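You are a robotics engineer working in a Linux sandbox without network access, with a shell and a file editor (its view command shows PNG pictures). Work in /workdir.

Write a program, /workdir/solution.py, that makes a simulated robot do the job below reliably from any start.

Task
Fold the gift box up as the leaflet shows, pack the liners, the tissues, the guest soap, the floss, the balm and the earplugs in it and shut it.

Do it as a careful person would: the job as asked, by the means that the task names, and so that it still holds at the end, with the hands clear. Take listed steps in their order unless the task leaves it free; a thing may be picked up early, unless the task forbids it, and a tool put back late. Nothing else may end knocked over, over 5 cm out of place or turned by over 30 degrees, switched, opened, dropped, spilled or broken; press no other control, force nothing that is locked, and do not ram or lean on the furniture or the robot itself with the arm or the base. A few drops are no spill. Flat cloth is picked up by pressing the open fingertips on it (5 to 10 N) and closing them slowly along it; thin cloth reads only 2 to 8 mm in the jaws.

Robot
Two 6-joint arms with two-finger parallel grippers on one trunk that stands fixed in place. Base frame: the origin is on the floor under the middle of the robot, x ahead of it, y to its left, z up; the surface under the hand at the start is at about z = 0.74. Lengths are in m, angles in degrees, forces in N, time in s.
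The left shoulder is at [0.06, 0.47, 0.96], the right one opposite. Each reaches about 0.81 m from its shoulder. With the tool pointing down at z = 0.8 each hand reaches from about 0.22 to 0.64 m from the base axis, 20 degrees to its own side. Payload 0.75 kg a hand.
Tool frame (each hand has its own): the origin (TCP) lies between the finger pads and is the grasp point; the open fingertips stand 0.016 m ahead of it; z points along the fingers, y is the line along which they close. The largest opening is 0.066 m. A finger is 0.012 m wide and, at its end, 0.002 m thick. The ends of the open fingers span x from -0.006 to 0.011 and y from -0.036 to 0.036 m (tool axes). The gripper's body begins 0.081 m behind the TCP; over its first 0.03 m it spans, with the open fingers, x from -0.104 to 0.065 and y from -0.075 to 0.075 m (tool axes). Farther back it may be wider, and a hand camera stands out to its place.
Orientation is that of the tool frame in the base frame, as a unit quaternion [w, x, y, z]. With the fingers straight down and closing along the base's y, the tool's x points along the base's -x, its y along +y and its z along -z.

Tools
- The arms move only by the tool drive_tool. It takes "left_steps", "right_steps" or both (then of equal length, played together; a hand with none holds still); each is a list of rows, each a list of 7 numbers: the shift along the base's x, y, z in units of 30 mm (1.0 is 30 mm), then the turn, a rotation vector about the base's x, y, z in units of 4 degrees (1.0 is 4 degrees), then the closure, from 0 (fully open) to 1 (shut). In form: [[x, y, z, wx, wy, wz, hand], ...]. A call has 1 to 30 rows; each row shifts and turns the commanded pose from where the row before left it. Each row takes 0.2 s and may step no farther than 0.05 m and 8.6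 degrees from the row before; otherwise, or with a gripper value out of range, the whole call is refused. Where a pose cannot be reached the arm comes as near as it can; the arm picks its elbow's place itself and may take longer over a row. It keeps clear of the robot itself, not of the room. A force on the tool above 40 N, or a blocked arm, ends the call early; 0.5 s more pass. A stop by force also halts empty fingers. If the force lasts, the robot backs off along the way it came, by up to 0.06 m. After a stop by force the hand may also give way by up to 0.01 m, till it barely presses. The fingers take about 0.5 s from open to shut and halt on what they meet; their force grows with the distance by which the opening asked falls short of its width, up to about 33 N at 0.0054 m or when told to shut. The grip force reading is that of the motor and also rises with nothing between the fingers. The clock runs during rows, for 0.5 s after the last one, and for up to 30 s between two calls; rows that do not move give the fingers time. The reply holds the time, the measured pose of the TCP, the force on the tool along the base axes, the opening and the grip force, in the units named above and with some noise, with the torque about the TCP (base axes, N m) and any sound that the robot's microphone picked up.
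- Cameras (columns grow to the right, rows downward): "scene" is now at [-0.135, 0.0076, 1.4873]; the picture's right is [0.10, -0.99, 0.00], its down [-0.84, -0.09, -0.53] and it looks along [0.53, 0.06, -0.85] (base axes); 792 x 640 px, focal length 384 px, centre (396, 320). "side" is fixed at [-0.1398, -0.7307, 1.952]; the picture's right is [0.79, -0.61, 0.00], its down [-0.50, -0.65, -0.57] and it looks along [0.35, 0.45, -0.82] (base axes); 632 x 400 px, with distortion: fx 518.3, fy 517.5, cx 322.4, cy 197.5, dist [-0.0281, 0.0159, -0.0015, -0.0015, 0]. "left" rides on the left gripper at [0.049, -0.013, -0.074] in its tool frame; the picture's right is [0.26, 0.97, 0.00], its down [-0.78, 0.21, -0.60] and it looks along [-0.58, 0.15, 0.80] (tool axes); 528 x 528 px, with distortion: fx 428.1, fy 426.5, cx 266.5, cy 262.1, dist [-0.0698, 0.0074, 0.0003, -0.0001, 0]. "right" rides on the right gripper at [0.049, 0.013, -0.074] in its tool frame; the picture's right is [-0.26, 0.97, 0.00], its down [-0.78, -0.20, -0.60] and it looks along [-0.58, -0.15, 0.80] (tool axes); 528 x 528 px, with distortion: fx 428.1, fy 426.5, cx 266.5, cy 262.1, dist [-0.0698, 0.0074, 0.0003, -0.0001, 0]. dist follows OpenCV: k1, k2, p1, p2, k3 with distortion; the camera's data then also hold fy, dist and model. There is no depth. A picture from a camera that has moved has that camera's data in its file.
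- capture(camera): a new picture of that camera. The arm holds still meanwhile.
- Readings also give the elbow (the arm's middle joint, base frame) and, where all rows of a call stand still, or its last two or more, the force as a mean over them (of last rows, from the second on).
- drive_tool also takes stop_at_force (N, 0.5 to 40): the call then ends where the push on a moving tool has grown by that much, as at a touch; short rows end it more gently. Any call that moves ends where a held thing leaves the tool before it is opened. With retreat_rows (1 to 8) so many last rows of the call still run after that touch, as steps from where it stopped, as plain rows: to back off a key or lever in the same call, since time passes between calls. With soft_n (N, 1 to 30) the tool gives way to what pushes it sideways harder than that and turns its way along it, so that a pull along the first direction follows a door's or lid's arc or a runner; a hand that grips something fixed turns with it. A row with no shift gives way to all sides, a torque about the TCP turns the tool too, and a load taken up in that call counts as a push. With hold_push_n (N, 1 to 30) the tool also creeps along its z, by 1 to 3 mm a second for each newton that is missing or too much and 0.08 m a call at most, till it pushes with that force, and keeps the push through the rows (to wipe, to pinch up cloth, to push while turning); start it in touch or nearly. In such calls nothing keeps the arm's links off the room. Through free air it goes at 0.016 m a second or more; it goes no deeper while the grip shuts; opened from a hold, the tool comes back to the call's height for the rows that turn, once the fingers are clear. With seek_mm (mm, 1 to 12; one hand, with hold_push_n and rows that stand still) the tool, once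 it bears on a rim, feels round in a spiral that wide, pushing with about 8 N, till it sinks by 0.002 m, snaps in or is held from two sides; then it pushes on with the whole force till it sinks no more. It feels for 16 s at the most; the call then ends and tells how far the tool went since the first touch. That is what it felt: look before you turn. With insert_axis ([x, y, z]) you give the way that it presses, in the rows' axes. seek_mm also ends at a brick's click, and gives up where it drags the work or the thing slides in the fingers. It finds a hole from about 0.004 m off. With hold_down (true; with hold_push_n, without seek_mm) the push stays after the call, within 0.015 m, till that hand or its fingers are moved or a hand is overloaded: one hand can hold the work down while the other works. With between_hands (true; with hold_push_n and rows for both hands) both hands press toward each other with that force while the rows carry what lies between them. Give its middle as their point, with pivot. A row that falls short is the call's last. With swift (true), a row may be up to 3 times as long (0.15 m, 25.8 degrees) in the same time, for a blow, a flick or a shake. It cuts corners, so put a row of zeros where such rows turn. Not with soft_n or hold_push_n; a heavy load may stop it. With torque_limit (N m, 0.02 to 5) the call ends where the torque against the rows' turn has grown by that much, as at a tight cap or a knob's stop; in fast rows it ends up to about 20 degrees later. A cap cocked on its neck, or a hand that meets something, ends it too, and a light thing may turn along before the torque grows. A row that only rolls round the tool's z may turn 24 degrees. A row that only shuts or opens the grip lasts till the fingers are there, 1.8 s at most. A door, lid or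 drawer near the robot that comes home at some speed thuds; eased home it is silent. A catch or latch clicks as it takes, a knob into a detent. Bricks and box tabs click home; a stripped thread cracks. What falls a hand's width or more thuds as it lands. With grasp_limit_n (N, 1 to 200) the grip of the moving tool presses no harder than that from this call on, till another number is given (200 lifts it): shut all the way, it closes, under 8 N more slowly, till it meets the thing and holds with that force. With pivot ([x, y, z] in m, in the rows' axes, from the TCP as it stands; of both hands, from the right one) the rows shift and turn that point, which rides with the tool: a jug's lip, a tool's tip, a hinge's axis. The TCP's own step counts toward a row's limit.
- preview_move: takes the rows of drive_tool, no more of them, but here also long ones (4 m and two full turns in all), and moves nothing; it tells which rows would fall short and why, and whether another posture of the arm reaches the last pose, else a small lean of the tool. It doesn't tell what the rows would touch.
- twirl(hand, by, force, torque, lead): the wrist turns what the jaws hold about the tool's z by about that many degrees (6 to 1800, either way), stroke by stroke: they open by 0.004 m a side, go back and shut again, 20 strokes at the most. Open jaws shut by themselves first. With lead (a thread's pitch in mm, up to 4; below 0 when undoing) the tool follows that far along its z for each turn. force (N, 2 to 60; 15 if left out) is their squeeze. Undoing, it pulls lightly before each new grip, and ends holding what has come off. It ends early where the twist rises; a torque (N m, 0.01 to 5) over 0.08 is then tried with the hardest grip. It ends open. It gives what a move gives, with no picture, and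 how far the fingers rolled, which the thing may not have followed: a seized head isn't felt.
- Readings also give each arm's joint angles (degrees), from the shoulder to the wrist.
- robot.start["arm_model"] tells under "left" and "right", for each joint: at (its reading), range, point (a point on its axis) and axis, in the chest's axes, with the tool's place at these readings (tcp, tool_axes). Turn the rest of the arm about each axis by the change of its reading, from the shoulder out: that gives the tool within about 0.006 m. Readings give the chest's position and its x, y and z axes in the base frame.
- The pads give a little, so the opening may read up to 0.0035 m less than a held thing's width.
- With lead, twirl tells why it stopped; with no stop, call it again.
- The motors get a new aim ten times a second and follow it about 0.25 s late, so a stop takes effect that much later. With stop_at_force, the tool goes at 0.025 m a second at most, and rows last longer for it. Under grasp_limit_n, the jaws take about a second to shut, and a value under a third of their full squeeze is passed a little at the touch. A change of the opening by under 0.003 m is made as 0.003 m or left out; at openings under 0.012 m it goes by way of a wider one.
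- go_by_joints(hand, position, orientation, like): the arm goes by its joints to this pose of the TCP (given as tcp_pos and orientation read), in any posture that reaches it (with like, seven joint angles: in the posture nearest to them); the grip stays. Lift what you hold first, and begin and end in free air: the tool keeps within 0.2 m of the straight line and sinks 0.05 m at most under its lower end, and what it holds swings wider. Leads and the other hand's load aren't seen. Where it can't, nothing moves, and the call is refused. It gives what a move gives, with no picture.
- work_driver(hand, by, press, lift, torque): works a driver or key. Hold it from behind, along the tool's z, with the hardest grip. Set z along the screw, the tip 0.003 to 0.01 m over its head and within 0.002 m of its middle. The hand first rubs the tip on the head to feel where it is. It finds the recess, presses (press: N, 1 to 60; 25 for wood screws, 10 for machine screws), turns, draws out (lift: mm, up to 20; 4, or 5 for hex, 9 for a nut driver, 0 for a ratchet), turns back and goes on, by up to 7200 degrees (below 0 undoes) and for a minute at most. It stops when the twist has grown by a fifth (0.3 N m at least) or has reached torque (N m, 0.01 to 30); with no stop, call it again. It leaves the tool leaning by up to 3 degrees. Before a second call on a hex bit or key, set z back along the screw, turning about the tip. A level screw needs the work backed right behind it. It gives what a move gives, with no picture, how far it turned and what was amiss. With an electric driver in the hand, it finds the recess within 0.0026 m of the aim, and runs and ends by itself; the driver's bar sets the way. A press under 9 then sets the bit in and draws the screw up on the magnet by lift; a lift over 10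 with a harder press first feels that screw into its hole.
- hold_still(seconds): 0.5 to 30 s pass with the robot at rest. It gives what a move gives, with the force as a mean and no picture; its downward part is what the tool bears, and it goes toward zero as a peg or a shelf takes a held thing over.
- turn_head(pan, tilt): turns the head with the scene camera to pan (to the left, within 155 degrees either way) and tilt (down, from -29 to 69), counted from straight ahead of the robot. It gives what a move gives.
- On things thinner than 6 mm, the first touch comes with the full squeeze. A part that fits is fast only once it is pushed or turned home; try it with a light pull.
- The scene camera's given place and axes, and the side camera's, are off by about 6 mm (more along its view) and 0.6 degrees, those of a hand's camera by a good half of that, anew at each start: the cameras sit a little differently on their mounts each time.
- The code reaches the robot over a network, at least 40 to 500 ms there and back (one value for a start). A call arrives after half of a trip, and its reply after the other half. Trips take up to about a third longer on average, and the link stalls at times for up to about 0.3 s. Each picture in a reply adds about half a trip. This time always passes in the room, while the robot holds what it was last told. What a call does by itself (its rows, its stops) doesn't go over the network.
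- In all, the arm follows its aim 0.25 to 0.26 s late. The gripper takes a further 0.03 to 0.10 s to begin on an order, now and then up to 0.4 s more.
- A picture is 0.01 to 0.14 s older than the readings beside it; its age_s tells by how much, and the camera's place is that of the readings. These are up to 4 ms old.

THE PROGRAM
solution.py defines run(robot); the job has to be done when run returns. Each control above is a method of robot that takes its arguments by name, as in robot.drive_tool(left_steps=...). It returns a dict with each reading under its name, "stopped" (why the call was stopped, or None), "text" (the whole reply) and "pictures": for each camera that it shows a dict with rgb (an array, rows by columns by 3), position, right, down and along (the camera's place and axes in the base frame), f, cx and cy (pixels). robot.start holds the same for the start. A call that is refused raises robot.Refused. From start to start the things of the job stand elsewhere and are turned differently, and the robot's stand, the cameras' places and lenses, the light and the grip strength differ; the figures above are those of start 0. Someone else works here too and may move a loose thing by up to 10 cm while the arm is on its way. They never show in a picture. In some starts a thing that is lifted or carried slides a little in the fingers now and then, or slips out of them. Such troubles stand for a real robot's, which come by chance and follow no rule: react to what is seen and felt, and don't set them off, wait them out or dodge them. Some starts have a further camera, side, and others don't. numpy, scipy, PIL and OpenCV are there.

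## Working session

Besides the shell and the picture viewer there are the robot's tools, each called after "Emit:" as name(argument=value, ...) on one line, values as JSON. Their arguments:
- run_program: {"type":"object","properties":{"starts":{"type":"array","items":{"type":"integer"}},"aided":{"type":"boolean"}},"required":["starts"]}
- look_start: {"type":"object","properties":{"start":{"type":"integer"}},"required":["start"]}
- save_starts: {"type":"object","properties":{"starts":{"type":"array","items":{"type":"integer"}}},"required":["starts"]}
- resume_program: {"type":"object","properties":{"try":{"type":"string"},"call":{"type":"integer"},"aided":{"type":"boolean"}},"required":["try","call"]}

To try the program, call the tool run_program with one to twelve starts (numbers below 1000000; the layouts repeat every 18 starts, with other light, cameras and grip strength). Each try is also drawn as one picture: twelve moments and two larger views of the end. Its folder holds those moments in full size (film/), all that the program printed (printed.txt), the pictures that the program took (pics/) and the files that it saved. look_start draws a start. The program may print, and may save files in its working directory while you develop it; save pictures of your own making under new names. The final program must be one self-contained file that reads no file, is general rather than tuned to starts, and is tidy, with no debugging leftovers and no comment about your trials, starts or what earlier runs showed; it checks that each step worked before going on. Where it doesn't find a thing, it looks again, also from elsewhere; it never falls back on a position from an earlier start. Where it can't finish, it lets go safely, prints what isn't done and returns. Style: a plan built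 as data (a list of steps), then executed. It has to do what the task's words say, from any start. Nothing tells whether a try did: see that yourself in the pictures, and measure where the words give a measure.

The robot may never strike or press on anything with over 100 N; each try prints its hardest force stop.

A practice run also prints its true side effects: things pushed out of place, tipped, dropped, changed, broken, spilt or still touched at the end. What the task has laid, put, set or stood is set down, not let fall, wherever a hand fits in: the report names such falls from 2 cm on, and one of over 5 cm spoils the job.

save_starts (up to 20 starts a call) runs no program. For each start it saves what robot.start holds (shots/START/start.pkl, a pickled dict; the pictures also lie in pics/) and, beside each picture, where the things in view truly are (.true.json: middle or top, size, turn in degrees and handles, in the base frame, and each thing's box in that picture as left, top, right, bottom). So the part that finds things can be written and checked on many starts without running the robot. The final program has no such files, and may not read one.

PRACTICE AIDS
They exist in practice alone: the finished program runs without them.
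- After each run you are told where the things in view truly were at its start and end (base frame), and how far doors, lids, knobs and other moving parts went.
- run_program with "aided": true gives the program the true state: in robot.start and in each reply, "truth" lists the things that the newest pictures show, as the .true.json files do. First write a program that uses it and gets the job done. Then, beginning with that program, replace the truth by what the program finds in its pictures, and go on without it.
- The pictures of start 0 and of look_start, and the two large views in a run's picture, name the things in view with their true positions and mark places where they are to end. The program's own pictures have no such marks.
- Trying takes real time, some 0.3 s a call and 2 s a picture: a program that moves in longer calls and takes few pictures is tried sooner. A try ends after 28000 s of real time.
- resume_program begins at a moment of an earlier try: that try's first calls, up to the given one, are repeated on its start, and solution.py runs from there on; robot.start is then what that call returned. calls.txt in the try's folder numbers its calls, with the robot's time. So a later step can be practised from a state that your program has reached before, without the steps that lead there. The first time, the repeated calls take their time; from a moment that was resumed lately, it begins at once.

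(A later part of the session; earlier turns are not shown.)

```bash
cd /workdir; cat src/c_box.py src/d_sight.py src/dd_fit.py
```

```text
# ----------------------------------------------------------------- the box
# Box frame: origin on the table under the floor's middle, y toward the front wall, z up.
# Side +1 is the one at +x. Outlines are those of the flat blank, in mm.

CARD = 3 * MM
HALF_WIDTH, HALF_DEPTH, HEIGHT = 101.5 * MM, 76.5 * MM, 51 * MM


def mirrored(half):
    return half + [(-x, y) for x, y in half[::-1]]


def make_panels():
    """Each panel's parent, a point on its crease, the crease's axis, and its outline."""
    panels = {
        'floor': (None, (0, 0), (1, 0), mirrored([(101.5, -76.5), (101.5, 76.5)])),
        'front': ('floor', (0, 76.5), (1, 0), mirrored([(103, 76.5), (103, 126.8)])),
        'rim': ('front', (0, 126.8), (1, 0), mirrored([(99, 126.8), (99, 133.3)])),
        'inner': ('rim', (0, 133.3), (1, 0), mirrored([(99, 133.3), (96.1, 182.3), (73.5, 182.3), (72, 185.3),
                                                       (40, 185.3), (38.5, 182.3)])),
        'back': ('floor', (0, -76.5), (-1, 0), mirrored([(102.5, -127), (102.5, -76.5)])),
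        'lid': ('back', (0, -127), (-1, 0), mirrored([(98, -270.5), (98, -127)])),
        'flap': ('lid', (0, -270.5), (-1, 0), mirrored([(80.8, -312.3), (93, -270.5)])),
    }
    for s, sign in ((1, '+'), (-1, '-')):
        def half(outline):
            return [(s * x, y) for x, y in outline][::s]
        panels['side' + sign] = ('floor', (s * 101.5, 0), (0, -s), half([(101.5, -73.5), (152, -73.5), (152, 73.5), (101.5, 73.5)]))
        panels['front ear' + sign] = ('side' + sign, (0, 73.5), (1, 0),
                                      half([(105, 73.5), (150.1, 73.5), (150.1, 113.7), (140, 133.8), (105, 133.8)]))
        panels['back ear' + sign] = ('side' + sign, (0, -73.5), (-1, 0),
                                     half([(105, -131), (140, -131), (150.1, -111), (150.1, -73.5), (105, -73.5)]))
        panels['wing' + sign] = ('lid', (s * 98, 0), (0, -s), half([(98, -263), (139.5, -247.2), (139.5, -180), (131.5, -162.5),
                                                                    (122, -147), (112, -137.3), (98, -131.5)]))
    return {name: (parent, np.array([*point, 0]) * MM + UP * CARD / 2, np.array([*axis, 0.0]),
                   np.c_[np.array(outline) * MM, np.full(len(outline), CARD / 2)])
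            for name, (parent, point, axis, outline) in panels.items()}


PANELS = make_panels()
SLOTS = [np.array([(37.7, 68.3), (37.7, 72.8), (74.4, 72.8), (74.4, 68.3)])[::s] * [s * MM, MM] for s in (1, -1)]


class Box:
    """Where the box lies and how far each crease is folded."""

    def __init__(self, pose, folds=None):
        self.pose = pose
        self.folds = {name: 0.0 for name in PANELS}
        self.folds.update(folds or {})

    def changed(self, folds):
        return Box(self.pose, {**self.folds, **folds})

    @property
    def slope(self):
        return self.folds['back'] + self.folds['lid']

    def sloped(self, slope):
        """The box with its lid at a slope. Back wall and lid share the bend till the wall meets its ears."""
        back = np.clip(self.folds['back'] + 0.75 * (slope - self.slope), 0, 90)
        return self.changed({'back': back, 'lid': slope - back})

    def frames(self):
        """For each panel, the motion from the flat blank's coordinates to the base frame."""
        frames = {}
        for name, (parent, point, axis, _) in PANELS.items():
            frames[name] = frames[parent] @ about(point, axis, self.folds[name]) if parent else self.pose
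        return frames

    def raised_points(self):
        points = np.vstack([frame(PANEL_POINTS[name]) for name, frame in self.frames().items()])
        return points[points[:, 2] > TABLE + 8 * MM]


def panel_points(outline, pitch=8 * MM):
    """Points all over a panel."""
    low, high = outline.min(0), outline.max(0)
    grid = np.stack(np.meshgrid(span(low[0], high[0], pitch), span(low[1], high[1], pitch), low[2]), -1).reshape(-1, 3)
    contour = (outline[:, :2] / MM).astype(np.float32)
    return grid[[cv2.pointPolygonTest(contour, tuple(point[:2] / MM), True) > -1 for point in grid]]


PANEL_POINTS = {name: panel_points(panel[3]) for name, panel in PANELS.items()}


def flat_mask(resolution, margin=0.04):
    """The flat blank as a picture from above, and the box coordinates of its first pixel."""
    corner = np.array([-0.152, -0.313]) - margin
    size = np.ceil((np.array([0.304, 0.499]) + 2 * margin) / resolution).astype(int)
    mask = np.zeros(size[::-1], np.uint8)
    for _, _, _, outline in PANELS.values():
        cv2.fillPoly(mask, [np.round((outline[:, :2] - corner) / resolution * 16).astype(np.int32)], 1, shift=4)
    return mask, corner


def flat_edges():
    """Points along the flat blank's cut edges, with their outward normals."""
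    mask, corner = flat_mask(0.5 * MM)
    points, normals = [], []
    for outline in [panel[3][:, :2] for panel in PANELS.values()] + SLOTS:
        for a, b in zip(outline, np.roll(outline, -1, 0)):
            length = np.linalg.norm(b - a)
            normal = unit([b[1] - a[1], a[0] - b[0]])
            for along in np.arange(3 * MM, length - 2.9 * MM, 5 * MM):
                point = a + unit(b - a) * along
                column, row = np.round((point + 5 * MM * normal - corner) / (0.5 * MM)).astype(int)
                if not mask[row, column] or any(outline is slot for slot in SLOTS):
                    points.append([*point, CARD])
                    normals.append([*normal, 0])
    return np.array(points), np.array(normals)


FLAT_EDGES = flat_edges()



class Crease:
    """A place on a panel's crease, and the arcs that the panel sweeps about it."""

    def __init__(self, box, name, along=0.0):
        parent, point, axis, _ = PANELS[name]
        frame = box.frames()[parent]
        self.origin = frame(point + np.abs(axis) * along)
        self.axis, self.inward = frame.R @ axis, frame.R[:, 2]
        self.out = np.cross(self.inward, self.axis)

    def radial(self, angle):
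        return turn(self.axis, angle) @ self.out

    def tangent(self, angle):
        return turn(self.axis, angle) @ self.inward

    def outside(self, angle, radius):
        """A point on the panel's outer face."""
        return self.origin + radius * self.radial(angle) - CARD / 2 * self.tangent(angle)

# ------------------------------------------------------------------- sight

class Picture:
    """A camera's picture with its lens and its pose."""

    def __init__(self, data):
        self.rgb = np.asarray(data['rgb'])[..., :3].astype(np.float32)
        self.height, self.width = self.rgb.shape[:2]
        self.focal = np.array([data['f'], data.get('fy', data['f'])], float)
        self.centre = np.array([data['cx'], data['cy']], float)
        self.dist = np.array(data.get('dist', np.zeros(5)), float)
        axes = np.transpose([data['right'], data['down'], data['along']])
        self.given = self.believed = self.pose = Pose(data['position'], Rotation.from_matrix(axes).as_matrix())
        self.arm = self.joints = None
        soft = gaussian_filter(self.rgb, (0.6, 0.6, 0))
        self.bright = soft.max(2)
        self.red = 300 * (soft[..., 0] - soft[..., 1]) / (soft.sum(2) + 60)
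        shade = self.bright / np.percentile(self.bright, 85)
        dark = cv2.morphologyEx(((shade < 0.25) | (shade < 0.45) & (self.red < 27)).astype(np.uint8), cv2.MORPH_OPEN, np.ones((5, 5)))
        self.blind = cv2.dilate(dark, np.ones((5, 5), np.uint8))

    def project(self, points, pose=None):
        pose = pose or self.pose
        q = (np.asarray(points) - pose.p) @ pose.R
        depth = np.maximum(q[..., 2], 1e-3)
        x, y = np.clip(q[..., 0] / depth, -1.6, 1.6), np.clip(q[..., 1] / depth, -1.6, 1.6)
        k1, k2, p1, p2, k3 = self.dist
        r2 = x * x + y * y
        scale = 1 + r2 * (k1 + r2 * (k2 + r2 * k3))
        bent = np.stack([x * scale + 2 * p1 * x * y + p2 * (r2 + 2 * x * x),
                         y * scale + p1 * (r2 + 2 * y * y) + 2 * p2 * x * y], -1)
        return bent * self.focal + self.centre

    def on_plane(self, pixels, height):
        """Where the pixels' rays meet a level plane."""
        matrix = np.array([[self.focal[0], 0, self.centre[0]], [0, self.focal[1], self.centre[1]], [0, 0, 1]])
        flat = cv2.undistortPoints(np.asarray(pixels, float).reshape(-1, 1, 2), matrix, self.dist).reshape(-1, 2)
        rays = np.c_[flat, np.ones(len(flat))] @ self.pose.R.T
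        return self.pose.p + rays * ((height - self.pose.p[2]) / np.minimum(rays[:, 2:], -1e-3))

    def shows(self, pixels, margin=3):
        return np.all((pixels > margin) & (pixels < [self.width - 1 - margin, self.height - 1 - margin]), -1)

    def card_masks(self):
        """Pixels of the card's colour, and dark ones (the robot), behind which anything may be."""
        level = np.percentile(self.bright, 85)
        dark = cv2.morphologyEx((self.bright < 0.42 * level).astype(np.uint8), cv2.MORPH_OPEN, np.ones((5, 5)))
        red, green, blue = np.moveaxis(gaussian_filter(self.rgb, (1, 1, 0)), 2, 0)
        card = (self.red > 9) & (blue - green > -0.55 * (red - green)) & (dark == 0)
        return card, dark > 0


def sample(image, pixels, order=1):
    return map_coordinates(image, [pixels[..., 1], pixels[..., 0]], order=order, mode='nearest')


def find_steps(image, pixels, normals, reach, blind=None):
    """The steepest fall of an image along each normal: where it is and how steep."""
    offsets = np.arange(-reach - 1, reach + 1.01, 0.25)
    probes = pixels[:, None] + normals[:, None] * offsets[None, :, None]
    values = sample(image, probes)
    fall = values[:, :-4] - values[:, 4:]
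    if blind is not None:
        fall = fall * (sample(blind, probes[:, 2:-2], 0) == 0)
    best, peak = fall.argmax(1), fall.max(1)
    near = np.abs(np.arange(fall.shape[1]) - best[:, None]) < 8
    weight = np.clip(fall - 0.6 * peak[:, None], 0, None) * near
    shift = weight @ offsets[2:-2] / (weight.sum(1) + 1e-9)
    return pixels + normals * shift[:, None], peak


def search_blank(picture):
    """The flat blank's pose by trying its outline at every turn and place on the table, and the match."""
    cell = 4 * MM
    xs, ys = np.arange(-0.15, 1.0, cell), np.arange(-0.95, 0.7, cell)
    grid = np.stack([*np.meshgrid(xs, ys), np.full((len(ys), len(xs)), TABLE)], -1)
    pixels = picture.project(grid)
    card, dark = picture.card_masks()
    evidence = sample(np.where(card, 1.0, np.where(dark, 0.0, -1.0)), pixels) * picture.shows(pixels)
    mask, corner = flat_mask(cell, 0.025)
    shape = mask - 0.5 * (cv2.dilate(mask, np.ones((11, 11), np.uint8)) - mask)
    half, best = 92, (-np.inf, None)
    for yaw in np.arange(-180, 180, 3.0):
        R = rot_z(yaw)[:2, :2]
        template = cv2.warpAffine(shape.astype(np.float32), np.c_[R, R @ corner / cell + half], (2 * half + 1,) * 2)
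        scores = cv2.matchTemplate(evidence.astype(np.float32), template, cv2.TM_CCORR)
        _, score, _, (column, row) = cv2.minMaxLoc(scores)
        if score > best[0]:
            best = (score, on_table(xs[column + half], ys[row + half], yaw))
    return best[1], best[0] / mask.sum()


def match_flat(picture, blank, reaches):
    """Fits the picture's pose to the flat blank's edges. Gives the matches and their typical miss in pixels."""
    points, normals = FLAT_EDGES
    start = blank.inverse() @ picture.pose
    blind = cv2.dilate(picture.card_masks()[1].astype(np.uint8), np.ones((7, 7), np.uint8))
    change = np.zeros(6)

    def camera(v):
        return Pose(start.p + v[3:] * MM, from_vector(v[:3]) @ start.R)

    for reach in reaches:
        pixels = picture.project(points, camera(change))
        across = unit(picture.project(points + 1e-4 * normals, camera(change)) - pixels)
        found, peak = find_steps(picture.red, pixels, across, reach, blind)
        good = picture.shows(pixels, 5) & (peak > 3.5)
        if good.sum() < 25:
            return None, np.inf
        matches = points[good], found[good], across[good]

        def misses(v):
            return np.r_[edge_misses(picture, camera(v), matches), v[:3] * reach * 0.04, v[3:] * reach * 0.012]

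        change = least_squares(misses, change, loss='cauchy', f_scale=max(0.3, reach / 5), max_nfev=15).x
    picture.pose = blank @ camera(change)
    return matches, np.median(np.abs(edge_misses(picture, camera(change), matches)))


def edge_misses(picture, camera, matches):
    points, found, across = matches
    return np.sum((picture.project(points, camera) - found) * across, 1)


def finger_edges():
    """Points on the open fingers' outline as a hand's camera sees it, with the outline's direction."""
    points, directions = [], []
    for s in (1, -1):
        far, near = np.array([-2.16, s * 33.14, 16.6]), np.array([7.36, s * 33.1, 16.4])
        outer = np.array([7.36, s * 36.96, 16.4])
        far_edge, outer_edge = np.array([-0.371, s * 0.105, -1]), np.array([0.201, s * 0.433, -1])
        points += [far + far_edge * t for t in np.linspace(3, 30, 10)]
        points += [far + (near - far) * t for t in np.linspace(0.15, 0.85, 8)]
        points += [outer + outer_edge * t for t in np.linspace(3, 14, 8)]
        directions += [s * far_edge] * 10 + [s * (far - near)] * 8 + [-s * outer_edge] * 8
    return np.array(points) * MM, unit(directions) * MM


def match_fingers(arm, pictures):
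    """Finds the open fingers, the only thing that is dark in all of a hand's pictures."""
    picture, brightest = pictures[0], np.max([p.bright for p in pictures], 0)
    points, directions = finger_edges()
    darkness = -np.minimum(brightest, 0.6 * np.percentile(brightest, 70))
    errors = arm.errors.copy()

    def outline(errors):
        pixels = picture.project(points, arm.mount(errors))
        along = unit(picture.project(points + 0.1 * directions, arm.mount(errors)) - pixels)
        return pixels, np.c_[-along[:, 1], along[:, 0]]

    shifts = np.stack(np.meshgrid(*[np.arange(-12, 12.1, 1.0)] * 3), -1).reshape(-1, 3)
    errors[9:12] = 0
    across = outline(errors)[1]
    tried = picture.project(points[None] - shifts[:, None] * MM, arm.mount(errors))
    errors[9:12] = shifts[np.argmax((sample(darkness, tried - 4 * across) - sample(darkness, tried + 4 * across)).sum(1))]
    for reach in (7, 4, 3):
        pixels, across = outline(errors)
        found, peak = find_steps(darkness, pixels, across, reach)
        good = picture.shows(pixels) & (peak > 10)
        matches = points[good], found[good], across[good]

        def misses(shift):
            return np.r_[edge_misses(picture, arm.mount(np.r_[errors[:9], shift]), matches), 0.05 * shift]

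        errors[9:12] = least_squares(misses, errors[9:12], loss='cauchy', f_scale=max(0.5, reach / 4)).x
    return matches


ERROR_SPREAD = np.array([1.2, 0.7, 0.8, 3.5, 2.0, 2.5, 0.25, 0.25, 0.25, 4.0, 4.0, 4.0, 3.0, 3.0, 2.0, 0.3, 0.3])


def calibrate(arms, views, blank, fingers):
    """Fits the arms' errors and the blank's pose to all matched hand pictures. Gives that pose."""
    first = np.array([blank.p[0] / MM, blank.p[1] / MM, yaw_of(blank)])
    bent = [picture.joints + FLEX * picture.arm.loads(picture.joints) for picture, _ in views]

    def view_misses(x):
        back = on_table(x[0] * MM, x[1] * MM, x[2]).inverse()
        errors = dict(zip(arms, x[3:].reshape(len(arms), -1)))
        ends = {arm: (back @ arm.base(errors[arm]), arm.mount(errors[arm])) for arm in arms}
        for (picture, matches), q in zip(views, bent):
            base, mount = ends[picture.arm]
            yield edge_misses(picture, base @ picture.arm.forward(q + errors[picture.arm][:6]) @ mount, matches)

    def misses(x):
        parts = [miss * min(1.0, np.sqrt(40 / len(miss))) for miss in view_misses(x)] + [(x[:3] - first) / [30, 30, 6]]
        for arm, errors in zip(arms, x[3:].reshape(len(arms), -1)):
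            parts.append(errors / ERROR_SPREAD)
            if arm in fingers:
                picture, matches = fingers[arm]
                parts.append(0.7 * edge_misses(picture, arm.mount(errors), matches))
        return np.concatenate(parts)

    x = least_squares(misses, np.r_[first, np.concatenate([arm.errors for arm in arms])], loss='soft_l1', max_nfev=20).x
    for arm, errors in zip(arms, x[3:].reshape(len(arms), -1)):
        arm.errors = errors
    return on_table(x[0] * MM, x[1] * MM, x[2])


# ------------------------------------------------ seeing the half-folded box

NAMES = list(PANELS)
Outline = namedtuple('Outline', 'panel parent point along outward')


def make_outline(pitch=7 * MM):
    """Points along all cut edges (their parent is -1) and creases of the blank."""
    contours = {name: (panel[3][:, :2] / MM).astype(np.float32) for name, panel in PANELS.items()}
    loops = [(name, panel[3]) for name, panel in PANELS.items()] + [('floor', np.c_[slot, np.full(4, CARD / 2)][::-1]) for slot in SLOTS]
    rows = []
    for number, (name, loop) in enumerate(loops):
        sense = np.sign(cv2.contourArea((loop[:, :2] / MM).astype(np.float32), True)) * (1 if number < len(PANELS) else -1)
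        for a, b in zip(loop, np.roll(loop, -1, 0)):
            outward, count = sense * np.cross(unit(b - a), UP), round(np.linalg.norm(b - a) / pitch)
            for k in range(count):
                point = a + (b - a) * (k + 0.5) / count
                beside = [other for other in NAMES if other != name and number < len(PANELS)
                          and cv2.pointPolygonTest(contours[other], tuple((point / MM + 0.4 * outward)[:2]), False) > 0]
                if not beside or PANELS[name][0] in beside:
                    rows.append((NAMES.index(name), NAMES.index(beside[0]) if beside else -1, point, unit(b - a), outward))
    return Outline(*map(np.array, zip(*rows)))


def panel_bounds():
    """Each panel's convex hull as eight half planes."""
    bounds = np.zeros((len(PANELS), 8, 3))
    for k, panel in enumerate(PANELS.values()):
        planes = ConvexHull(panel[3][:, :2]).equations
        bounds[k] = planes[np.arange(8) % len(planes)]
    return bounds


def lineage(name):
    return [name] + lineage(PANELS[name][0]) if name else []


OUTLINE, BOUNDS = make_outline(), panel_bounds()
MOVES = np.array([[joint in lineage(name) for name in NAMES] for joint in NAMES])   # which panels each crease moves


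class Edges:
    """The edges of a box at which a picture should show the card's colour ending."""

    def __init__(self, box, picture, panels=None):
        frames = list(box.frames().values())
        R, p = np.array([frame.R for frame in frames]), np.array([frame.p for frame in frames])
        chosen = np.ones(len(NAMES), bool) if panels is None else panels
        panel, parent, *flat = (field[chosen[OUTLINE.panel]] for field in OUTLINE)
        points, along, outward = (np.einsum('nij,nj->ni', R[panel], vector) for vector in flat)
        points += p[panel]
        ray, normal, cut = unit(points - picture.pose.p), R[panel, :, 2], parent < 0
        side = np.cross(along, ray)
        length, side = np.linalg.norm(side, axis=1), unit(side)
        width = np.sum(side * outward, 1)
        side *= np.sign(width)[:, None]
        beyond = np.sum(side * np.einsum('nij,nj->ni', R[parent], flat[2]), 1)
        points += np.where(cut[:, None], -np.sign(np.sum(normal * ray, 1))[:, None] * normal, 1.2 * side) * CARD / 2
        pixels = picture.project(points)
        good = np.where(cut, np.abs(width) > 0.14, beyond < -0.02) & (length > 0.3) & picture.shows(pixels, 5)
        good &= (sample(picture.blind, pixels, 0) == 0) & ((panel > 0) | (box.folds['front'] < 60) | (np.abs(flat[0][:, 1] - 0.0705) > 0.004))
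        good &= points[:, 0] + ray[:, 0] * (DECK_TOP - points[:, 2]) / ray[:, 2] > DECK_FRONT + 5 * MM
        good[good] = ~self.hidden(R, p, picture.pose.p, points[good], panel[good], parent[good])
        self.picture, self.panel, self.points, self.pixels, self.weight = picture, panel[good], points[good], pixels[good], length[good]
        tangent = unit(picture.project(self.points + along[good] * MM) - self.pixels)[:, ::-1] * [-1, 1]
        self.across = tangent * np.sign(np.sum(tangent * (picture.project(self.points + side[good] * MM) - self.pixels), 1))[:, None]

    @staticmethod
    def hidden(R, p, eye, points, panel, parent):
        """Which edges lie behind other panels, or are creases that lie before them."""
        eyes = np.einsum('kji,kj->ki', R, eye - p)[:, None]
        rays = (points - eye) @ R
        share = (CARD / 2 - eyes[..., 2]) / (rays[..., 2] + 1e-12)
        hits = eyes[..., :2] + share[..., None] * rays[..., :2]
        inside = (hits @ BOUNDS[..., :2].transpose(0, 2, 1) + BOUNDS[:, None, :, 2]).max(2) < 1.5 * MM
        others = (np.arange(len(R))[:, None] != panel) & (np.arange(len(R))[:, None] != parent)
        before = (1 - share) * np.linalg.norm(rays, axis=2) > 2.5 * MM
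        return np.any(inside & others & (share > 0) & (before | (parent >= 0)), 0)

    def support(self):
        """How well each edge shows, from 1 down to below 0."""
        offsets = np.arange(-3, 3.1) * (1.0 if self.picture.arm else 0.7)
        values = sample(self.picture.red, self.pixels[:, None] + self.across[:, None] * offsets[None, :, None])
        fall = np.clip((values[:, :-2] - values[:, 2:]) / 9, 0, 1) * [0.6, 0.9, 1.0, 0.9, 0.6]
        return self.weight * (fall.max(1, initial=0) - 0.4 - 0.5 * (values[:, :3].max(1, initial=0) < 9))


def panel_scores(box, pictures, panels=None):
    views = [Edges(box, picture, panels) for picture in pictures]
    return sum(np.bincount(view.panel, view.support(), len(NAMES)) for view in views)


def search_place(box, pictures, panels, reach, swing):
    """The box moved to where the card's colour best fills its outline."""
    for cell, notch in ((reach / 8, swing / 5), (reach / 32, swing / 15)):
        steps = np.arange(-8, 9) * cell
        shifts = np.stack(np.meshgrid(steps, steps, 0), -1).reshape(-1, 1, 3)
        yaws = np.arange(-5, 6) * notch
        scores = np.zeros((len(yaws), len(shifts))) - 0.1 * np.linalg.norm(shifts[:, 0], axis=1) / 0.01
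        for picture in pictures:
            edges = Edges(box, picture, panels)
            scale = np.linalg.norm(box.pose.p - picture.pose.p) / picture.focal[0]
            soft = gaussian_filter(np.where(picture.blind, 0.5, picture.red > 9), 0.6 * cell / scale)
            points, across = edges.points[::3], edges.across[::3] * max(0.8 * cell, 4 * MM) / scale
            for i, yaw in enumerate(yaws):
                pixels = picture.project(about(box.pose.p, UP, yaw)(points) + shifts)
                scores[i] += np.sum((sample(soft, pixels - across, 0) - sample(soft, pixels + across, 0)) * picture.shows(pixels), 1)
        i, k = np.unravel_index(scores.argmax(), scores.shape)
        box = Box(about(box.pose.p, UP, yaws[i]).shifted(shifts[k, 0]) @ box.pose, box.folds)
    return box


def refine_box(box, pictures, reaches, spreads, panels=None):
    """Fits the box's place, its creases within their spreads, and a slight turn of each camera to the edges."""
    count = 3 + len(NAMES)
    first = np.r_[box.pose.p[:2] / MM, yaw_of(box.pose), list(box.folds.values()), np.zeros(2 * len(pictures))]
    spread = np.r_[30, 30, 10, spreads, np.repeat([0.25 if picture.arm else 0.12 for picture in pictures], 2)]
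    state = first.copy()
    for reach in reaches:
        frames = box.frames()
        origins = np.array([box.pose.p] + [frames[name](PANELS[name][1]) for name in NAMES[1:]])
        axes = np.radians([UP] + [frames[name].R @ PANELS[name][2] for name in NAMES[1:]])
        normal, pull = np.diag(spread ** -2.0), (first - state) / spread ** 2
        for k, picture in enumerate(pictures):
            own = slice(count + 2 * k, count + 2 * k + 2)
            picture.pose = picture.believed @ Pose(R=from_vector([*state[own], 0]))
            edges, pixels = Edges(box, picture, panels), reach * (1.0 if picture.arm else 0.5)
            found, peak = find_steps(picture.red, edges.pixels, edges.across, max(pixels, 1.5), picture.blind)
            miss = np.sum((found - edges.pixels) * edges.across, 1)
            slope = np.stack([np.sum((picture.project(edges.points + step) - edges.pixels) * edges.across, 1) for step in np.eye(3) * MM], 1) / MM
            turns = np.einsum('nkj,nj->nk', np.cross(axes, edges.points[:, None] - origins), slope) * MOVES.T[edges.panel]
            J = np.zeros((len(miss), len(state)))
            J[:, :2], J[:, 2], J[:, 4:count] = slope[:, :2] * MM, turns[:, 0], turns[:, 1:]
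            J[:, own] = -np.radians(np.cross(edges.points - picture.pose.p, slope) @ picture.pose.R[:, :2])
            weight = 0.2 * edges.weight * np.clip(peak / 5 - 0.4, 0, 1) / (1 + (miss / max(0.7, pixels / 2.5)) ** 2)
            normal, pull = normal + J.T @ (J * weight[:, None]), pull + J.T @ (weight * miss)
        state += np.linalg.solve(normal, pull)
        box = Box(on_table(state[0] * MM, state[1] * MM, state[2]), dict(zip(NAMES, state[3:count])))
    return box


def scan_folds(box, pictures, ranges):
    """Tries each uncertain crease all through its range, from the floor outward, and keeps the likeliest shapes."""
    shapes, waiting = [box], np.array([name in ranges for name in NAMES])
    for k in np.flatnonzero(waiting):
        name, waiting[k] = NAMES[k], False
        loose = MOVES[waiting].any(0)
        crease, frames = Crease(box, name), box.frames()
        radius = max(np.linalg.norm(np.cross(frames[other](PANELS[other][3]) - crease.origin, crease.axis), axis=1).max()
                     for other, moved in zip(NAMES, MOVES[k]) if moved)
        low, likely, high = ranges[name]
        angles = span(low, high, np.degrees(3 * MM / radius))

        def merit(shape, panels=None):
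            scores = panel_scores(shape, pictures, panels)
            return np.where(loose, np.maximum(scores, 0), scores).sum() - 0.06 * abs(shape.folds[name] - likely)

        peaks = []
        for shape in shapes:
            merits = np.array([merit(shape.changed({name: angle}), MOVES[k]) for angle in angles])
            tops = np.flatnonzero(merits >= maximum_filter1d(merits, 3))
            peaks += [shape.changed({name: angles[i]}) for i in tops[np.argsort(-merits[tops])[:3]]]
        merits = np.array([merit(shape) for shape in peaks])
        margin = 40 if (MOVES[k] & loose).any() else 3
        shapes = [peaks[i] for i in np.argsort(-merits)[:4] if merits[i] > merits.max() - margin]
    return shapes[0]


def fit_box(box, pictures, ranges, reach=0.04, swing=10):
    """The box as the pictures show it, and the share of its edges that they bear out."""
    for picture in pictures:
        picture.pose = picture.believed
    box = box.changed({name: likely for name, (_, likely, _) in ranges.items()})
    doubtful = MOVES[[name in ranges and np.ptp(ranges[name]) > 30 for name in NAMES]].any(0)
    known = ~doubtful if np.sum(~doubtful[OUTLINE.panel]) > 150 else None
    spreads = np.array([6.0 if name in ranges else 0.4 for name in NAMES])
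    box = search_place(box, pictures, known, reach, swing)
    box = refine_box(box, pictures, (8, 6, 4, 3), spreads / 2, known)
    box = scan_folds(box, pictures, ranges)
    box = refine_box(box, pictures, (4, 3, 3, 2, 2), spreads)
    views = [Edges(box, picture) for picture in pictures]
    return box, sum(np.sum(view.support() > 0) for view in views) / max(sum(len(view.panel) for view in views), 120)
```

```bash
cd /workdir; cat src/e_hands.py src/f_ways.py src/g_goods.py
```

```text
# ------------------------------------------------------------ hand postures

TIP_WIDTH, TIP_THICKNESS = 9.6 * MM, 2 * MM


def hand_axes(closing, lean=(0, 0, 0)):
    """Tool axes: closing along a level direction, the wrist leaning by a level vector of so many degrees."""
    closing = unit(closing)
    upright = np.array([np.cross(closing, -UP), closing, -UP]).T
    return from_vector(np.cross(UP, lean)) @ upright


def fingertip_at(point, R, finger=0, gap=0.0, push=(0, 0, 0), flank=0):
    """The aim that has a finger's end over a point, its lowest corner level with it.

    finger is +1 or -1 along the tool's y, flank likewise along its x; 0 means the middle."""
    middle = R @ [FINGERTIP[0] + flank * TIP_WIDTH / 2, finger * gap / 2, FINGERTIP[2]]
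    drop = (abs(R[2, 0]) + flank * R[2, 0]) * TIP_WIDTH / 2 + max(0.0, -R[2, 1] * finger if finger else abs(R[2, 1])) * TIP_THICKNESS
    return Aim(Pose(np.asarray(point) - middle + UP * drop, R), gap, push)


def reaching_axes(arm, point, least=0.0, swing=0.0, flip=1, closing=None):
    """Tool axes that lean toward the arm's shoulder, or so many degrees beside it, just enough to reach a point."""
    inward = rot_z(swing) @ unit((arm.shoulder - point) * [1, 1, 0])
    for lean in np.arange(least, 50.0, 1.5):
        R = hand_axes(flip * (np.cross(inward, UP) if closing is None else closing), inward * lean)
        pose = fingertip_at(point, R).pose
        if arm.slack(pose) > 0.02 and arm.joints_for(pose)[1] < JOINT_RANGE[1, 1] - 3:
            break
    return R


# The gripper's rail, depth camera, hand camera and wrist, as ranges along the tool's axes.
GRIPPER = np.array([[[-25, 25], [-75, 75], [-111, -81]], [[-104, 0], [-25, 25], [-140, -81]],
                    [[0, 65], [-30, 30], [-110, -62]], [[-35, 35], [-45, 45], [-230, -111]]]) * MM
GRIPPER_POINTS = np.vstack([np.stack(np.meshgrid(*[span(*extent, 0.015) for extent in part]), -1).reshape(-1, 3) for part in GRIPPER])


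def hand_points(aim):
    """Points all over a gripper and its fingers."""
    fingers = [[x, s * (aim.gap / 2 + y), FINGERTIP[2] - h] for h in np.arange(0, 0.098, 0.008) for s in (1, -1)
               for x in (max(-0.002 - 0.371 * h, -0.018), min(0.0074 + 0.2 * h, 0.018)) for y in (0, TIP_THICKNESS + 0.43 * h)]
    return aim.pose(np.vstack([GRIPPER_POINTS, fingers]))


def deck_clearance(points):
    return np.hypot(np.maximum(points[:, 0] - DECK_FRONT, 0), np.maximum(points[:, 2] - DECK_TOP, 0)).min()


def aim_of(leg):
    return leg[0] if isinstance(leg, tuple) else leg


def holding_aim(arm, spots, other_way, card):
    """Of the ways to press with both fingertips on one of the spots, each given with the widest gap
    that it allows, one that keeps clear of the other hand and the raised card."""
    other = cKDTree(np.vstack([hand_points(aim_of(leg)) for leg in other_way]))
    card = cKDTree(card) if len(card) else other
    best = (-np.inf, None)
    for rank, (spot, gap) in enumerate(spots):
        for swing, flip, least in itertools.product((0, -15, 15, -30, 30, -50, 50), (1, -1), (12, 24, 36)):
            aim = fingertip_at(spot, reaching_axes(arm, spot, least, swing, flip), gap=gap)
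            if not arm.follows([aim, aim.shifted(UP * 0.09)]):
                continue
            points = hand_points(aim)
            room = min(other.query(points, distance_upper_bound=0.04)[0].min() / 0.035,
                       card.query(np.vstack([points, points + UP * 0.03]), distance_upper_bound=0.02)[0].min() / 0.013,
                       deck_clearance(points) / 0.015, (points[:len(GRIPPER_POINTS), 2].min() - TABLE) / 0.025, 1.0)
            score = room - 0.03 * rank - 0.0005 * abs(swing) - 0.02 * (flip < 0) - 0.001 * least
            if score > best[0]:
                best = (score, aim)
    if best[0] < 0:
        raise Trouble('the box cannot be held where it lies')
    return best[1]


def viewing_aim(arm, target, heading, distance, slant=28):
    """The aim at which a hand's camera sees a point just past the open fingertips, as steeply as the arm's reach allows."""
    level = rot_z(heading) @ [1, 0, 0]
    right = np.cross(UP, level)
    for farther, slant in itertools.product((1.0, 1.3, 1.6), np.arange(slant, 64, 2.0)):
        along = turn(right, -slant) @ -UP
        camera = Pose(target - farther * distance * (turn(right, -9) @ along), np.array([right, np.cross(along, right), along]).T)
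        pose = camera @ arm.mount().inverse()
        if arm.slack(pose) > 0.015 and arm.reaches(pose):
            break
    return Aim(pose, OPENING)


def survey_aims(arm, blank, pictures, count=7):
    """Well-spread postures from which a hand's camera sees the flat blank, till there are pictures enough."""
    chance = np.random.default_rng(1)
    for _ in range(20000):
        R = from_vector(np.r_[chance.uniform(-40, 40, 2), 0]) @ rot_z(chance.uniform(-90, 90) - arm.side * 30) @ DOWN
        camera = Pose(R=R) @ arm.mount()
        target = blank([chance.uniform(-0.07, 0.07), chance.uniform(0.05, 0.13), 0])
        aim = Aim(Pose(target - camera.R[:, 2] * (chance.uniform(0.2, 0.33) if len(pictures) > 1 else 0.34) - camera.p, R), OPENING)
        tcp, wrist, q = aim.pose.p, aim.backed(WRIST_TO_TCP).pose.p, arm.inverse(aim.pose)
        easy = q[2] > 35 and abs(q[3]) < 70 and 25 < q[4] < 112 and abs(q[5]) < 130
        free = tcp[2] > TABLE + 0.09 and 0.28 < tcp[0] < 0.47 and 0.27 < wrist[0] < 0.5
        if camera.R[2, 2] < -0.65 and easy and free and arm.reaches(aim.pose) and deck_clearance(hand_points(aim)) > 0.035:
            yield aim
        if len(pictures) >= count:
            return

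# ------------------------------------------------------- the ways of the hands
# A way is a list of aims. Card springs back, so each crease is bent well past where it is to stay.

SIDE_WIDTH = 50.5 * MM
SIGN = {1: '+', -1: '-'}


def through(at, keys, counts):
    """The aims along straight stretches between rows of key values, so many to each stretch."""
    keys = np.array(keys, float)
    return [at(*(a + k / count * (b - a))) for a, b, count in zip(keys, keys[1:], counts) for k in range(1, count + 1)]


def pry_ways(box, s, peak=48):
    """The ways to press a finger's pad against a flat side's edge, and to flick the side up by it."""
    crease, push = Crease(box, 'side' + SIGN[s]), 11 + s

    def at(angle, beyond=0.0, radial=0.0, down=0.0):
        force = -radial * crease.radial(angle) + min(angle / 10, 2.5) * crease.tangent(angle) - down * UP
        R = hand_axes(box.pose.R[:, 0], crease.out * (8 + 2 * s - 0.2 * angle))
        return fingertip_at(crease.outside(angle, SIDE_WIDTH + beyond), R, s, 0.064, force)

    start, last = at(0, 9 * MM), at(20, 10 * MM)
    touch = [start.shifted(UP * 0.03), (start.shifted(UP * 0.01), 0.02), (at(0, 9 * MM, down=4), 0.004), (at(0, 0, 3, 4), 0.003), at(0, 0, push, 4)]
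    flick = ([at(0, 0, push, 4)] * 2 + [at(angle, 0, push) for angle in span(0, peak, 6)]
             + [at(peak, 0, push), at(peak - 8, 0, push), at(peak - 16, 0, 5), at(peak - 22, 0, 1), last, last.shifted(UP * 0.04)])
    return touch, flick


def side_way(box, s, peak=147):
    """Takes a side by its raised edge and bends it over as far as it goes."""
    name = 'side' + SIGN[s]
    crease, first = Crease(box, name, -0.01), box.folds[name]

    def at(angle, share=1.0):
        R = hand_axes(box.pose.R[:, 0], crease.out * np.interp(angle, [40, 90], [2, 12]))
        if angle < 80:
            point = crease.outside(angle, SIDE_WIDTH) - 11 * MM * UP
            point[2] = max(point[2], TABLE + MM)
        else:
            point = crease.outside(angle, SIDE_WIDTH - 10 * MM)
        force = np.interp(angle, [0, 90], [2, 4.5]) * crease.tangent(angle) - np.interp(angle, [30, 70], [4, 0]) * crease.radial(angle)
        return fingertip_at(point, R, s, np.interp(angle, [70, 125], [0.055, 0.02]), force * share)

    start, last = at(first, 0).shifted(crease.out * 0.012), at(70, 0)
    return ([start.shifted(UP * 0.04), (start, 0.01), (at(first), 0.004)] + [at(angle) for angle in span(first, peak, 7)]
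            + [at(peak, share=4)] * 12 + [at(peak)] + [at(angle, 0) for angle in span(peak, 70, 9)] + [last.shifted(UP * 0.05)])


def ear_way(box, arm, end, s, peak=135):
    """Takes an ear's far end between the fingers, low down, and turns it past square."""
    name = end + ' ear' + SIGN[s]
    crease, first = Crease(box, name, s * 0.111), box.folds[name]
    sense = np.sign(crease.axis @ UP)

    def at(angle, limits, back=0.0, force=0.0):
        skew = np.clip(angle - np.interp(angle, [60, 140], [0, 22]), *limits) - angle
        R = hand_axes(-sense * crease.tangent(angle + skew) * [1, 1, 0])
        point = crease.outside(angle, 0.046) - (back + abs(np.sin(np.radians(skew))) * TIP_WIDTH / 2) * crease.tangent(angle)
        return fingertip_at(point, R, sense, 0.013 + 2 * back + 0.0002 * max(skew, 0), force * crease.tangent(angle))

    for limits in [limits for cut in range(0, 55, 3) for limits in ((cut - 3, 180), (-10, 125 - cut))]:
        if arm.follows([at(first, limits, 9 * MM)] + [at(angle, limits) for angle in span(first, peak, 10)]):
            break
    else:
        raise Trouble('an ear is out of reach')
    start, last = at(first, limits, 9 * MM), at(65, limits, 9 * MM)
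    return ([start.shifted(crease.axis * sense * 0.045), (start, 0.012)]
            + [at(angle, limits, force=np.interp(angle, [0, 140], [0.5, 2])) for angle in span(first, peak, 8)] + [at(peak, limits, force=2)]
            + [at(angle, limits) for angle in span(peak, 85, 14)] + [last, last.shifted(UP * 0.055)])


def squeeze_way(box, end, s, first=50):
    """Sweeps a folded ear on with one finger and squeezes it flat against its side."""
    outboard = s * box.pose.R[:, 0]
    R = hand_axes(box.pose.R[:, 0] * (1 if end == 'front' else -1))

    def at(angle, back=0.0, force=0.0):
        crease = Crease(box.changed({'side' + SIGN[s]: np.interp(angle, [70, 150], [84, 95])}), end + ' ear' + SIGN[s], s * 0.131)
        ahead = crease.tangent(angle)
        pad = crease.outside(angle, 0.039) - ahead * (back + np.abs(ahead @ R) @ [9 * MM, 4 * MM, 0]) + outboard * 4 * MM
        gap = (crease.origin - pad) @ outboard + np.interp(angle, [105, 135], [22, 3]) * MM
        return fingertip_at(pad, R, -np.sign(R[:, 1] @ outboard), max(gap, 0.013), force * ahead * abs(ahead @ R[:, 0]))

    start, last = at(first, 5 * MM), at(85, 5 * MM)
    return ([start.shifted(UP * 0.035), (start, 0.012)] + [at(angle, force=3) for angle in span(first, 165, 9)]
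            + [at(175).opened(0)] * 7 + [at(angle) for angle in span(160, 95, 13)] + [last, last.shifted(UP * 0.05)])


def side_grip(box, arm, s, along, lean):
    """The aim, with open fingers, at which they would close on an upright side; the wrist leans toward the front."""
    frame = box.changed({'side' + SIGN[s]: 89}).frames()['side' + SIGN[s]]
    R = hand_axes(box.pose.R[:, 0] * -arm.side, box.pose.R[:, 1] * lean)
    return fingertip_at(frame([s * 0.126, along, CARD / 2]), R, gap=0.04)


def tilt_ways(box, arm, peak=64):
    """Takes a side by its top and tips the floor up about the crease of the front wall, which the other hand keeps flat.
    The first way ends where the crease is slack again, the second lays the box down."""
    crease, grip = Crease(box, 'front'), side_grip(box, arm, 1, -0.01, -45)

    def at(angle, force=0.0):
        return Aim(about(crease.origin, crease.axis, -angle) @ grip.pose, 0.0, force * (turn(crease.axis, -angle) @ UP))

    return ([grip.shifted(UP * 0.05), (grip, 0.015)] + [at(0)] * 4 + [at(angle, min(angle / 10, 2)) for angle in span(0, peak, 5)]
            + [at(peak, 2)] * 9 + [at(angle) for angle in span(peak, peak / 2, 6)],
            [at(angle) for angle in span(peak / 2, 0, 5)] + [grip] * 3 + [grip.shifted(UP * 0.07)])


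def curl_way(box):
    """With one fingertip on the front wall and the other finger under the inner wall's edge, rolls the wall top far over."""
    front, rim = box.folds['front'], box.folds['rim'] + box.folds['inner']
    forward = box.pose.R[:, 1]

    def at(front, rim, slope, wider, raised, force):
        frames = box.changed({'front': front, 'rim': rim, 'inner': 0}).frames()
        point = frames['front']([-0.01, 0.117, CARD + raised * MM])
        R = hand_axes(forward, forward * (90 - slope))
        gap = (frames['inner']([0, 0.1823, 0]) - point) @ R[:, 1] + wider * MM
        return fingertip_at(point, R, -1, min(gap, OPENING), -UP * force)

    slope = max(63, front + rim + 25)
    keys = [[front, rim, slope, 12, 6, 0], [front, rim, slope, 0, 0, 3], [front - 8, 85, 134, 0, 0, 7], [15, 131, 146, 0, 0, 5]]
    start, last = at(*keys[0]), at(front - 8, 72, 105, 22, 5, 0)
    return ([start.backed(0.07), (start, 0.015)] + through(at, keys, (2, 12, 7)) + [at(*keys[-1])] * 8
            + [at(front - 8, 85, 125, 4, 0, 2), last, last.shifted(UP * 0.07)])


def lock_ways(box):
    """Leans the curled inner wall over with one finger, stands the front wall up with the other, and presses the
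    inner wall down over the ears till the hand stands astride the two walls."""
    across, forward = box.pose.R[:, 0], box.pose.R[:, 1]

    def at(front, rim, inner, radius, wider, inward, down):
        state = box.changed({'front': front, 'rim': rim, 'inner': inner})
        point = Crease(state, 'inner').outside(inner, radius * MM)
        lean = np.interp(front + rim + inner, [147, 185, 230, 270], [50, 17, 6, 0])
        R = hand_axes(forward, forward * lean - across * np.interp(lean, [0, 25], [23, 8]))
        wall = Crease(state, 'front')
        normal = -wall.tangent(front)
        gap = np.clip((wall.outside(front, 0) - point) @ normal / (R[:, 1] @ normal) + wider * MM, 0, OPENING)
        return fingertip_at(point, R, -1, gap, -inward * forward - down * UP)

    keys = [[box.folds['front'], box.folds['rim'], box.folds['inner'], 38, 22, 0, 0], [48, 94, 2, 40, 8, 1, 1], [58, 86, 2, 41, 0, 3, 0],
            [83, 64, 0, 41, 0, 2, 0], [88, 84, 8, 40, 3, 0, 4], [89, 88, 20, 40, 5, 0, 12]]
    start = at(*keys[0]).shifted(forward * 0.012)
    way = through(at, keys, (6, 2, 4, 4, 3))
    down = [at(90, 95, inner, 42, 4, 0, np.interp(inner, [35, 62], [15, 7])).opened(0.026) for inner in span(22, 62, 5)]
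    return [start.shifted(UP * 0.03), (start, 0.015)] + way[:6], way[6:], down + [astride_aim(box, 0.029).pushing(-UP * 6).opened(0.026)] * 3


def astride_aim(box, gap, roll=0.0):
    """The aim with one fingertip at the foot of the front wall and the other on the floor before the inner wall."""
    R = turn(box.pose.R[:, 0], -roll) @ hand_axes(box.pose.R[:, 1], -box.pose.R[:, 0] * 23)
    return fingertip_at(box.pose([0, 0.078, CARD + MM]), R, 1, gap, -UP * 2)


def front_grip(box):
    """The aim, with open fingers, at which they would close on the double wall."""
    return fingertip_at(box.pose([0, 0.072, 0.028]), hand_axes(box.pose.R[:, 1], -box.pose.R[:, 0] * 20), gap=0.032)


def flap_aim(box, gap=0.0, pull=0.0, depth=18):
    """The aim that has the flap's edge straight between the fingers."""
    frame = box.frames()['flap']
    R = np.array([np.cross(frame.R[:, 2], frame.R[:, 1]), frame.R[:, 2], frame.R[:, 1]]).T
    return Aim(Pose(frame([0, -0.3123 + depth * MM, CARD / 2]) - R @ (FINGERTIP * [1, 0, 1]), R), gap, -pull * R[:, 2])


def raise_ways(box, grip, tip=20, peak=101):
    """One hand, at its grip on a side, tips the box forward; the other takes the flap, which has come off the table,
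    and swings the back wall up by it. The ways to tip, to take, and of both hands while it swings."""
    first = box.folds['back'] - 3

    def tipped(angle):
        return about(box.pose([0, HALF_DEPTH, 0]), box.pose.R[:, 0], -angle)

    def at(angle, back, pull=0.0, press=0.0):
        return flap_aim(Box(tipped(angle) @ box.pose, {**box.folds, 'back': back}), pull=pull, depth=22)

    def held(angle, back=0.0, pull=0.0, press=0.0):
        return Aim(tipped(angle) @ grip.pose, 0.0, -UP * press - at(angle, back, pull).push)

    start, last = at(tip - 2, first).opened(OPENING), at(0, 50).opened(0.05)
    keys = [[tip - 2, first, 0, 0], [tip - 2, first, 6, 0], [0, 28, 6, 5], [0, 42, 2, 8], [0, peak, 2, 8], [0, peak, 2, 8], [0, 50, 0, 8]]
    counts = (2, 8, 3, 9, 2, 6)
    return ([(grip, 0.015)] + [held(0)] * 4 + [held(angle) for angle in span(0, tip, 3)],
            [start.backed(0.05), (start, 0.015)] + [start.opened(0)] * 4,
            through(held, keys, counts), through(at, keys, counts) + [last] * 3 + [last.backed(0.05)])


def wing_ways(box, s, slope, peak=140):
    """Takes a wing's front corner between the fingers and rolls it over toward the lid."""
    name = 'wing' + SIGN[s]
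    first = box.folds[name]

    def at(angle, slope=slope, gap=0.0):
        frame = box.sloped(slope).changed({name: angle}).frames()[name]
        along = frame.R @ rot_z(s * np.interp(angle, [50, 135], [0, 21])) @ [0, 1, 0]
        closing = -s * frame.R[:, 2]
        R = np.array([np.cross(closing, along), closing, along]).T
        return Aim(Pose(frame([s * 0.128, -0.241, CARD / 2]) - R @ [FINGERTIP[0], 0, 0.009], R), gap)

    start, last = at(first, box.slope, 0.056), at(78, gap=0.03)
    return ([start.backed(0.05), (start, 0.015)] + [start.opened(0)] * 4,
            [at(angle) for angle in span(first, peak, 7)] + [at(peak)] * 3 + [at(angle) for angle in span(peak, 78, 7)] + [last] * 3 + [last.backed(0.06)])


def wing_squeeze_ways(box, s):
    """With one finger under the lid, sweeps a standing wing on with the other and squeezes it toward the lid."""
    name = 'wing' + SIGN[s]
    crease, lid = Crease(box, name, -0.227), box.frames()['lid'].R
    R = np.array([s * lid[:, 0], -s * lid[:, 2], lid[:, 1]]).T

    def at(inward, height, below, force):
        pad = crease.origin - crease.out * inward * MM + crease.inward * height * MM
        gap = (height + below) * MM + CARD / 2
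        return Aim(Pose(pad - R @ [0, -s * gap / 2, FINGERTIP[2]], R), gap, -crease.out * force)

    first = -21 - 41 * np.cos(np.radians(box.folds[name]))
    keys = [[first, 24, 24, 0], [-8, 27, 20, 1], [8, 26, 6, 4], [34, 23, 2, 4], [34, 15.5, 0, 2]]
    start, last = at(*keys[0]), at(-15, 30, 15, 0)
    return [start.backed(0.05), (start, 0.015)], through(at, keys, (2, 3, 5, 3)) + [at(*keys[-1])] * 8 + [at(20, 27, 3, 0), last, last.backed(0.06)]


def flap_ways(box, slope=20, peak=140):
    """Takes the flap between the fingers and swings it over."""
    def at(angle, gap=0.0):
        return flap_aim(box.sloped(slope).changed({'flap': angle}), gap)

    start, last = flap_aim(box, 0.05), at(peak / 2, 0.04)
    return ([start.backed(0.05), (start, 0.015)] + [start.opened(0)] * 4,
            [at(angle) for angle in span(box.folds['flap'], peak, 6)] + [at(peak)] * 6
            + [at(angle) for angle in span(peak, peak / 2, 6)] + [last] * 3 + [last.backed(0.05)])


def corner_aim(box, slope, flap, wider, skew=None, push=(0, 0, 0)):
    """The aim that has one fingertip on the lid and the other on the flap, astride the crease between them."""
    frames = box.sloped(slope).changed({'flap': flap}).frames()
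    rear, front = frames['lid']([0, -0.2395, 0]), frames['flap']([0, -0.2975, 0])
    across = box.pose.R[:, 0]
    closing = unit(front - rear) if skew is None else turn(across, -skew) @ -frames['lid'].R[:, 1]
    R = turn(closing, -np.interp(slope, [60, 150], [0, 22])) @ np.array([-across, closing, -np.cross(across, closing)]).T
    gap = np.clip(np.linalg.norm(front - rear) + wider * MM, 0, OPENING)
    return Aim(Pose(rear - R @ [FINGERTIP[0], -gap / 2, FINGERTIP[2]], R), gap, push)


def shut_ways(box):
    """Lifts the lid, pinches the flap far in, lowers the lid with the flap behind the front wall, and lets the flap go."""
    first, flap, forward = box.slope, box.folds['flap'], box.pose.R[:, 1]

    def at(*shape, **options):
        return corner_aim(box, *shape, **options)

    start = at(first - 3, flap, 40, 100 - first)
    lift = ([start.backed(0.05), (start, 0.015)]
            + [at(slope, flap, 40, np.interp(slope, [first, 78], [100 - first, flap / 2 - 1])) for slope in span(first, 78, 4)])
    pinch = ([at(78, flap, 8), at(78, flap, 0)] + [at(np.interp(angle, [flap, 130], [78, 88]), angle, -2) for angle in span(flap, 130, 8)]
             + [at(slope, 130, -2, push=forward * 2) for slope in span(88, 100, 4)])
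    lower = [at(slope, 130, -2, push=forward) for slope in span(100, 170, 4)]
    keys = ((171, 125, -2), (171, 112, 0), (172, 98, 2, 35), (174, 96, 10, 12), (177, 93, 10, -3), (180, 90, 10, -10), (180, 90, 10, -10))
    return lift, pinch, lower, [at(*key, push=-UP * 3) for key in keys]

# ---------------------------------------------------------------- the goods
# A good's frame: origin in the middle of its foot, x along the width by which it is taken, y along its length.

Good = namedtuple('Good', 'size place')
GOODS = {name: Good(np.array(size) * MM, np.array([*place, 3]) * MM) for name, size, place in (
    ('liners', (35, 46, 25), (54, -23)), ('tissues', (35, 46, 25), (0, -23)), ('guest soap', (36, 50, 20), (-54, -23)),
    ('floss', (40, 44, 17), (0, 31)), ('balm', (41, 41, 19), (-55, 30)), ('earplugs', (34, 48, 24), (53, 30)))}
TRAY_SIZE, TRAY_FLOOR = np.array([170, 250, 12]) * MM, 4 * MM


def block_points(size, pitch=7 * MM):
    """Points all through a block that stands on its origin."""
    return np.stack(np.meshgrid(*[span(-size[i] / 2, size[i] / 2, pitch) for i in (0, 1)], span(0, size[2], pitch)), -1).reshape(-1, 3)


def good_grip(pose, lean, flip, gap):
    """The aim at which the fingers stand low on either side of a good, the wrist leaning along its length."""
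    return fingertip_at(pose([0, -0.00012 * lean, 7 * MM]), hand_axes(flip * pose.R[:, 0], pose.R[:, 1] * lean), gap=gap)


def carrying_aims(arm, name, pose, place, obstacles, limit):
    """The grip on a good and the aim that sets it down, within reach and with the most room.
    The hand keeps short of a limit in x, which rises like a leaning board."""
    width, length, _ = GOODS[name].size
    obstacles = cKDTree(obstacles)

    def room(aim):
        if not arm.follows([aim, aim.backed(0.07), aim.shifted(UP * 0.075)]) or arm.slack(aim.pose) < 0.012:
            return -np.inf
        points = hand_points(aim)
        body = points[:len(GRIPPER_POINTS)]
        return min(obstacles.query(body, distance_upper_bound=0.03)[0].min() / 0.018,
                   obstacles.query(points[len(body):], distance_upper_bound=0.03)[0].min() / 0.008, deck_clearance(points) / 0.015,
                   (limit + 0.57 * (points[:, 2] - TABLE) - points[:, 0]).min() / 0.015 + 1, (body[:, 2].min() - TABLE) / 0.02, 1.0)

    best = (-np.inf, None)
    for flip, lean in itertools.product((1, -1), range(0, 41, 5)):
        takes = [good_grip(pose @ Pose(R=rot_z(about_turn)), lean, flip, width + 0.018) for about_turn in range(0, 360, 20 if name == 'balm' else 180)]
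        take = max(takes, key=lambda aim: room(aim) - 0.0005 * abs(arm.joints_for(aim.pose)[5]))
        for tilt in (0, 5, 10, 15):
            tipped = about(place([0, length / 2, 0]), place.R[:, 0], -tilt)
            put = Aim(tipped @ good_grip(place, lean, flip, 0).pose, width + 0.006)
            score = min(room(take), room(put)) - 0.012 * tilt - 0.003 * lean
            if score > best[0]:
                best = (score, (take, put))
    if best[0] < -0.1:
        raise Trouble(f'the {name} cannot be reached')
    return best[1]
```

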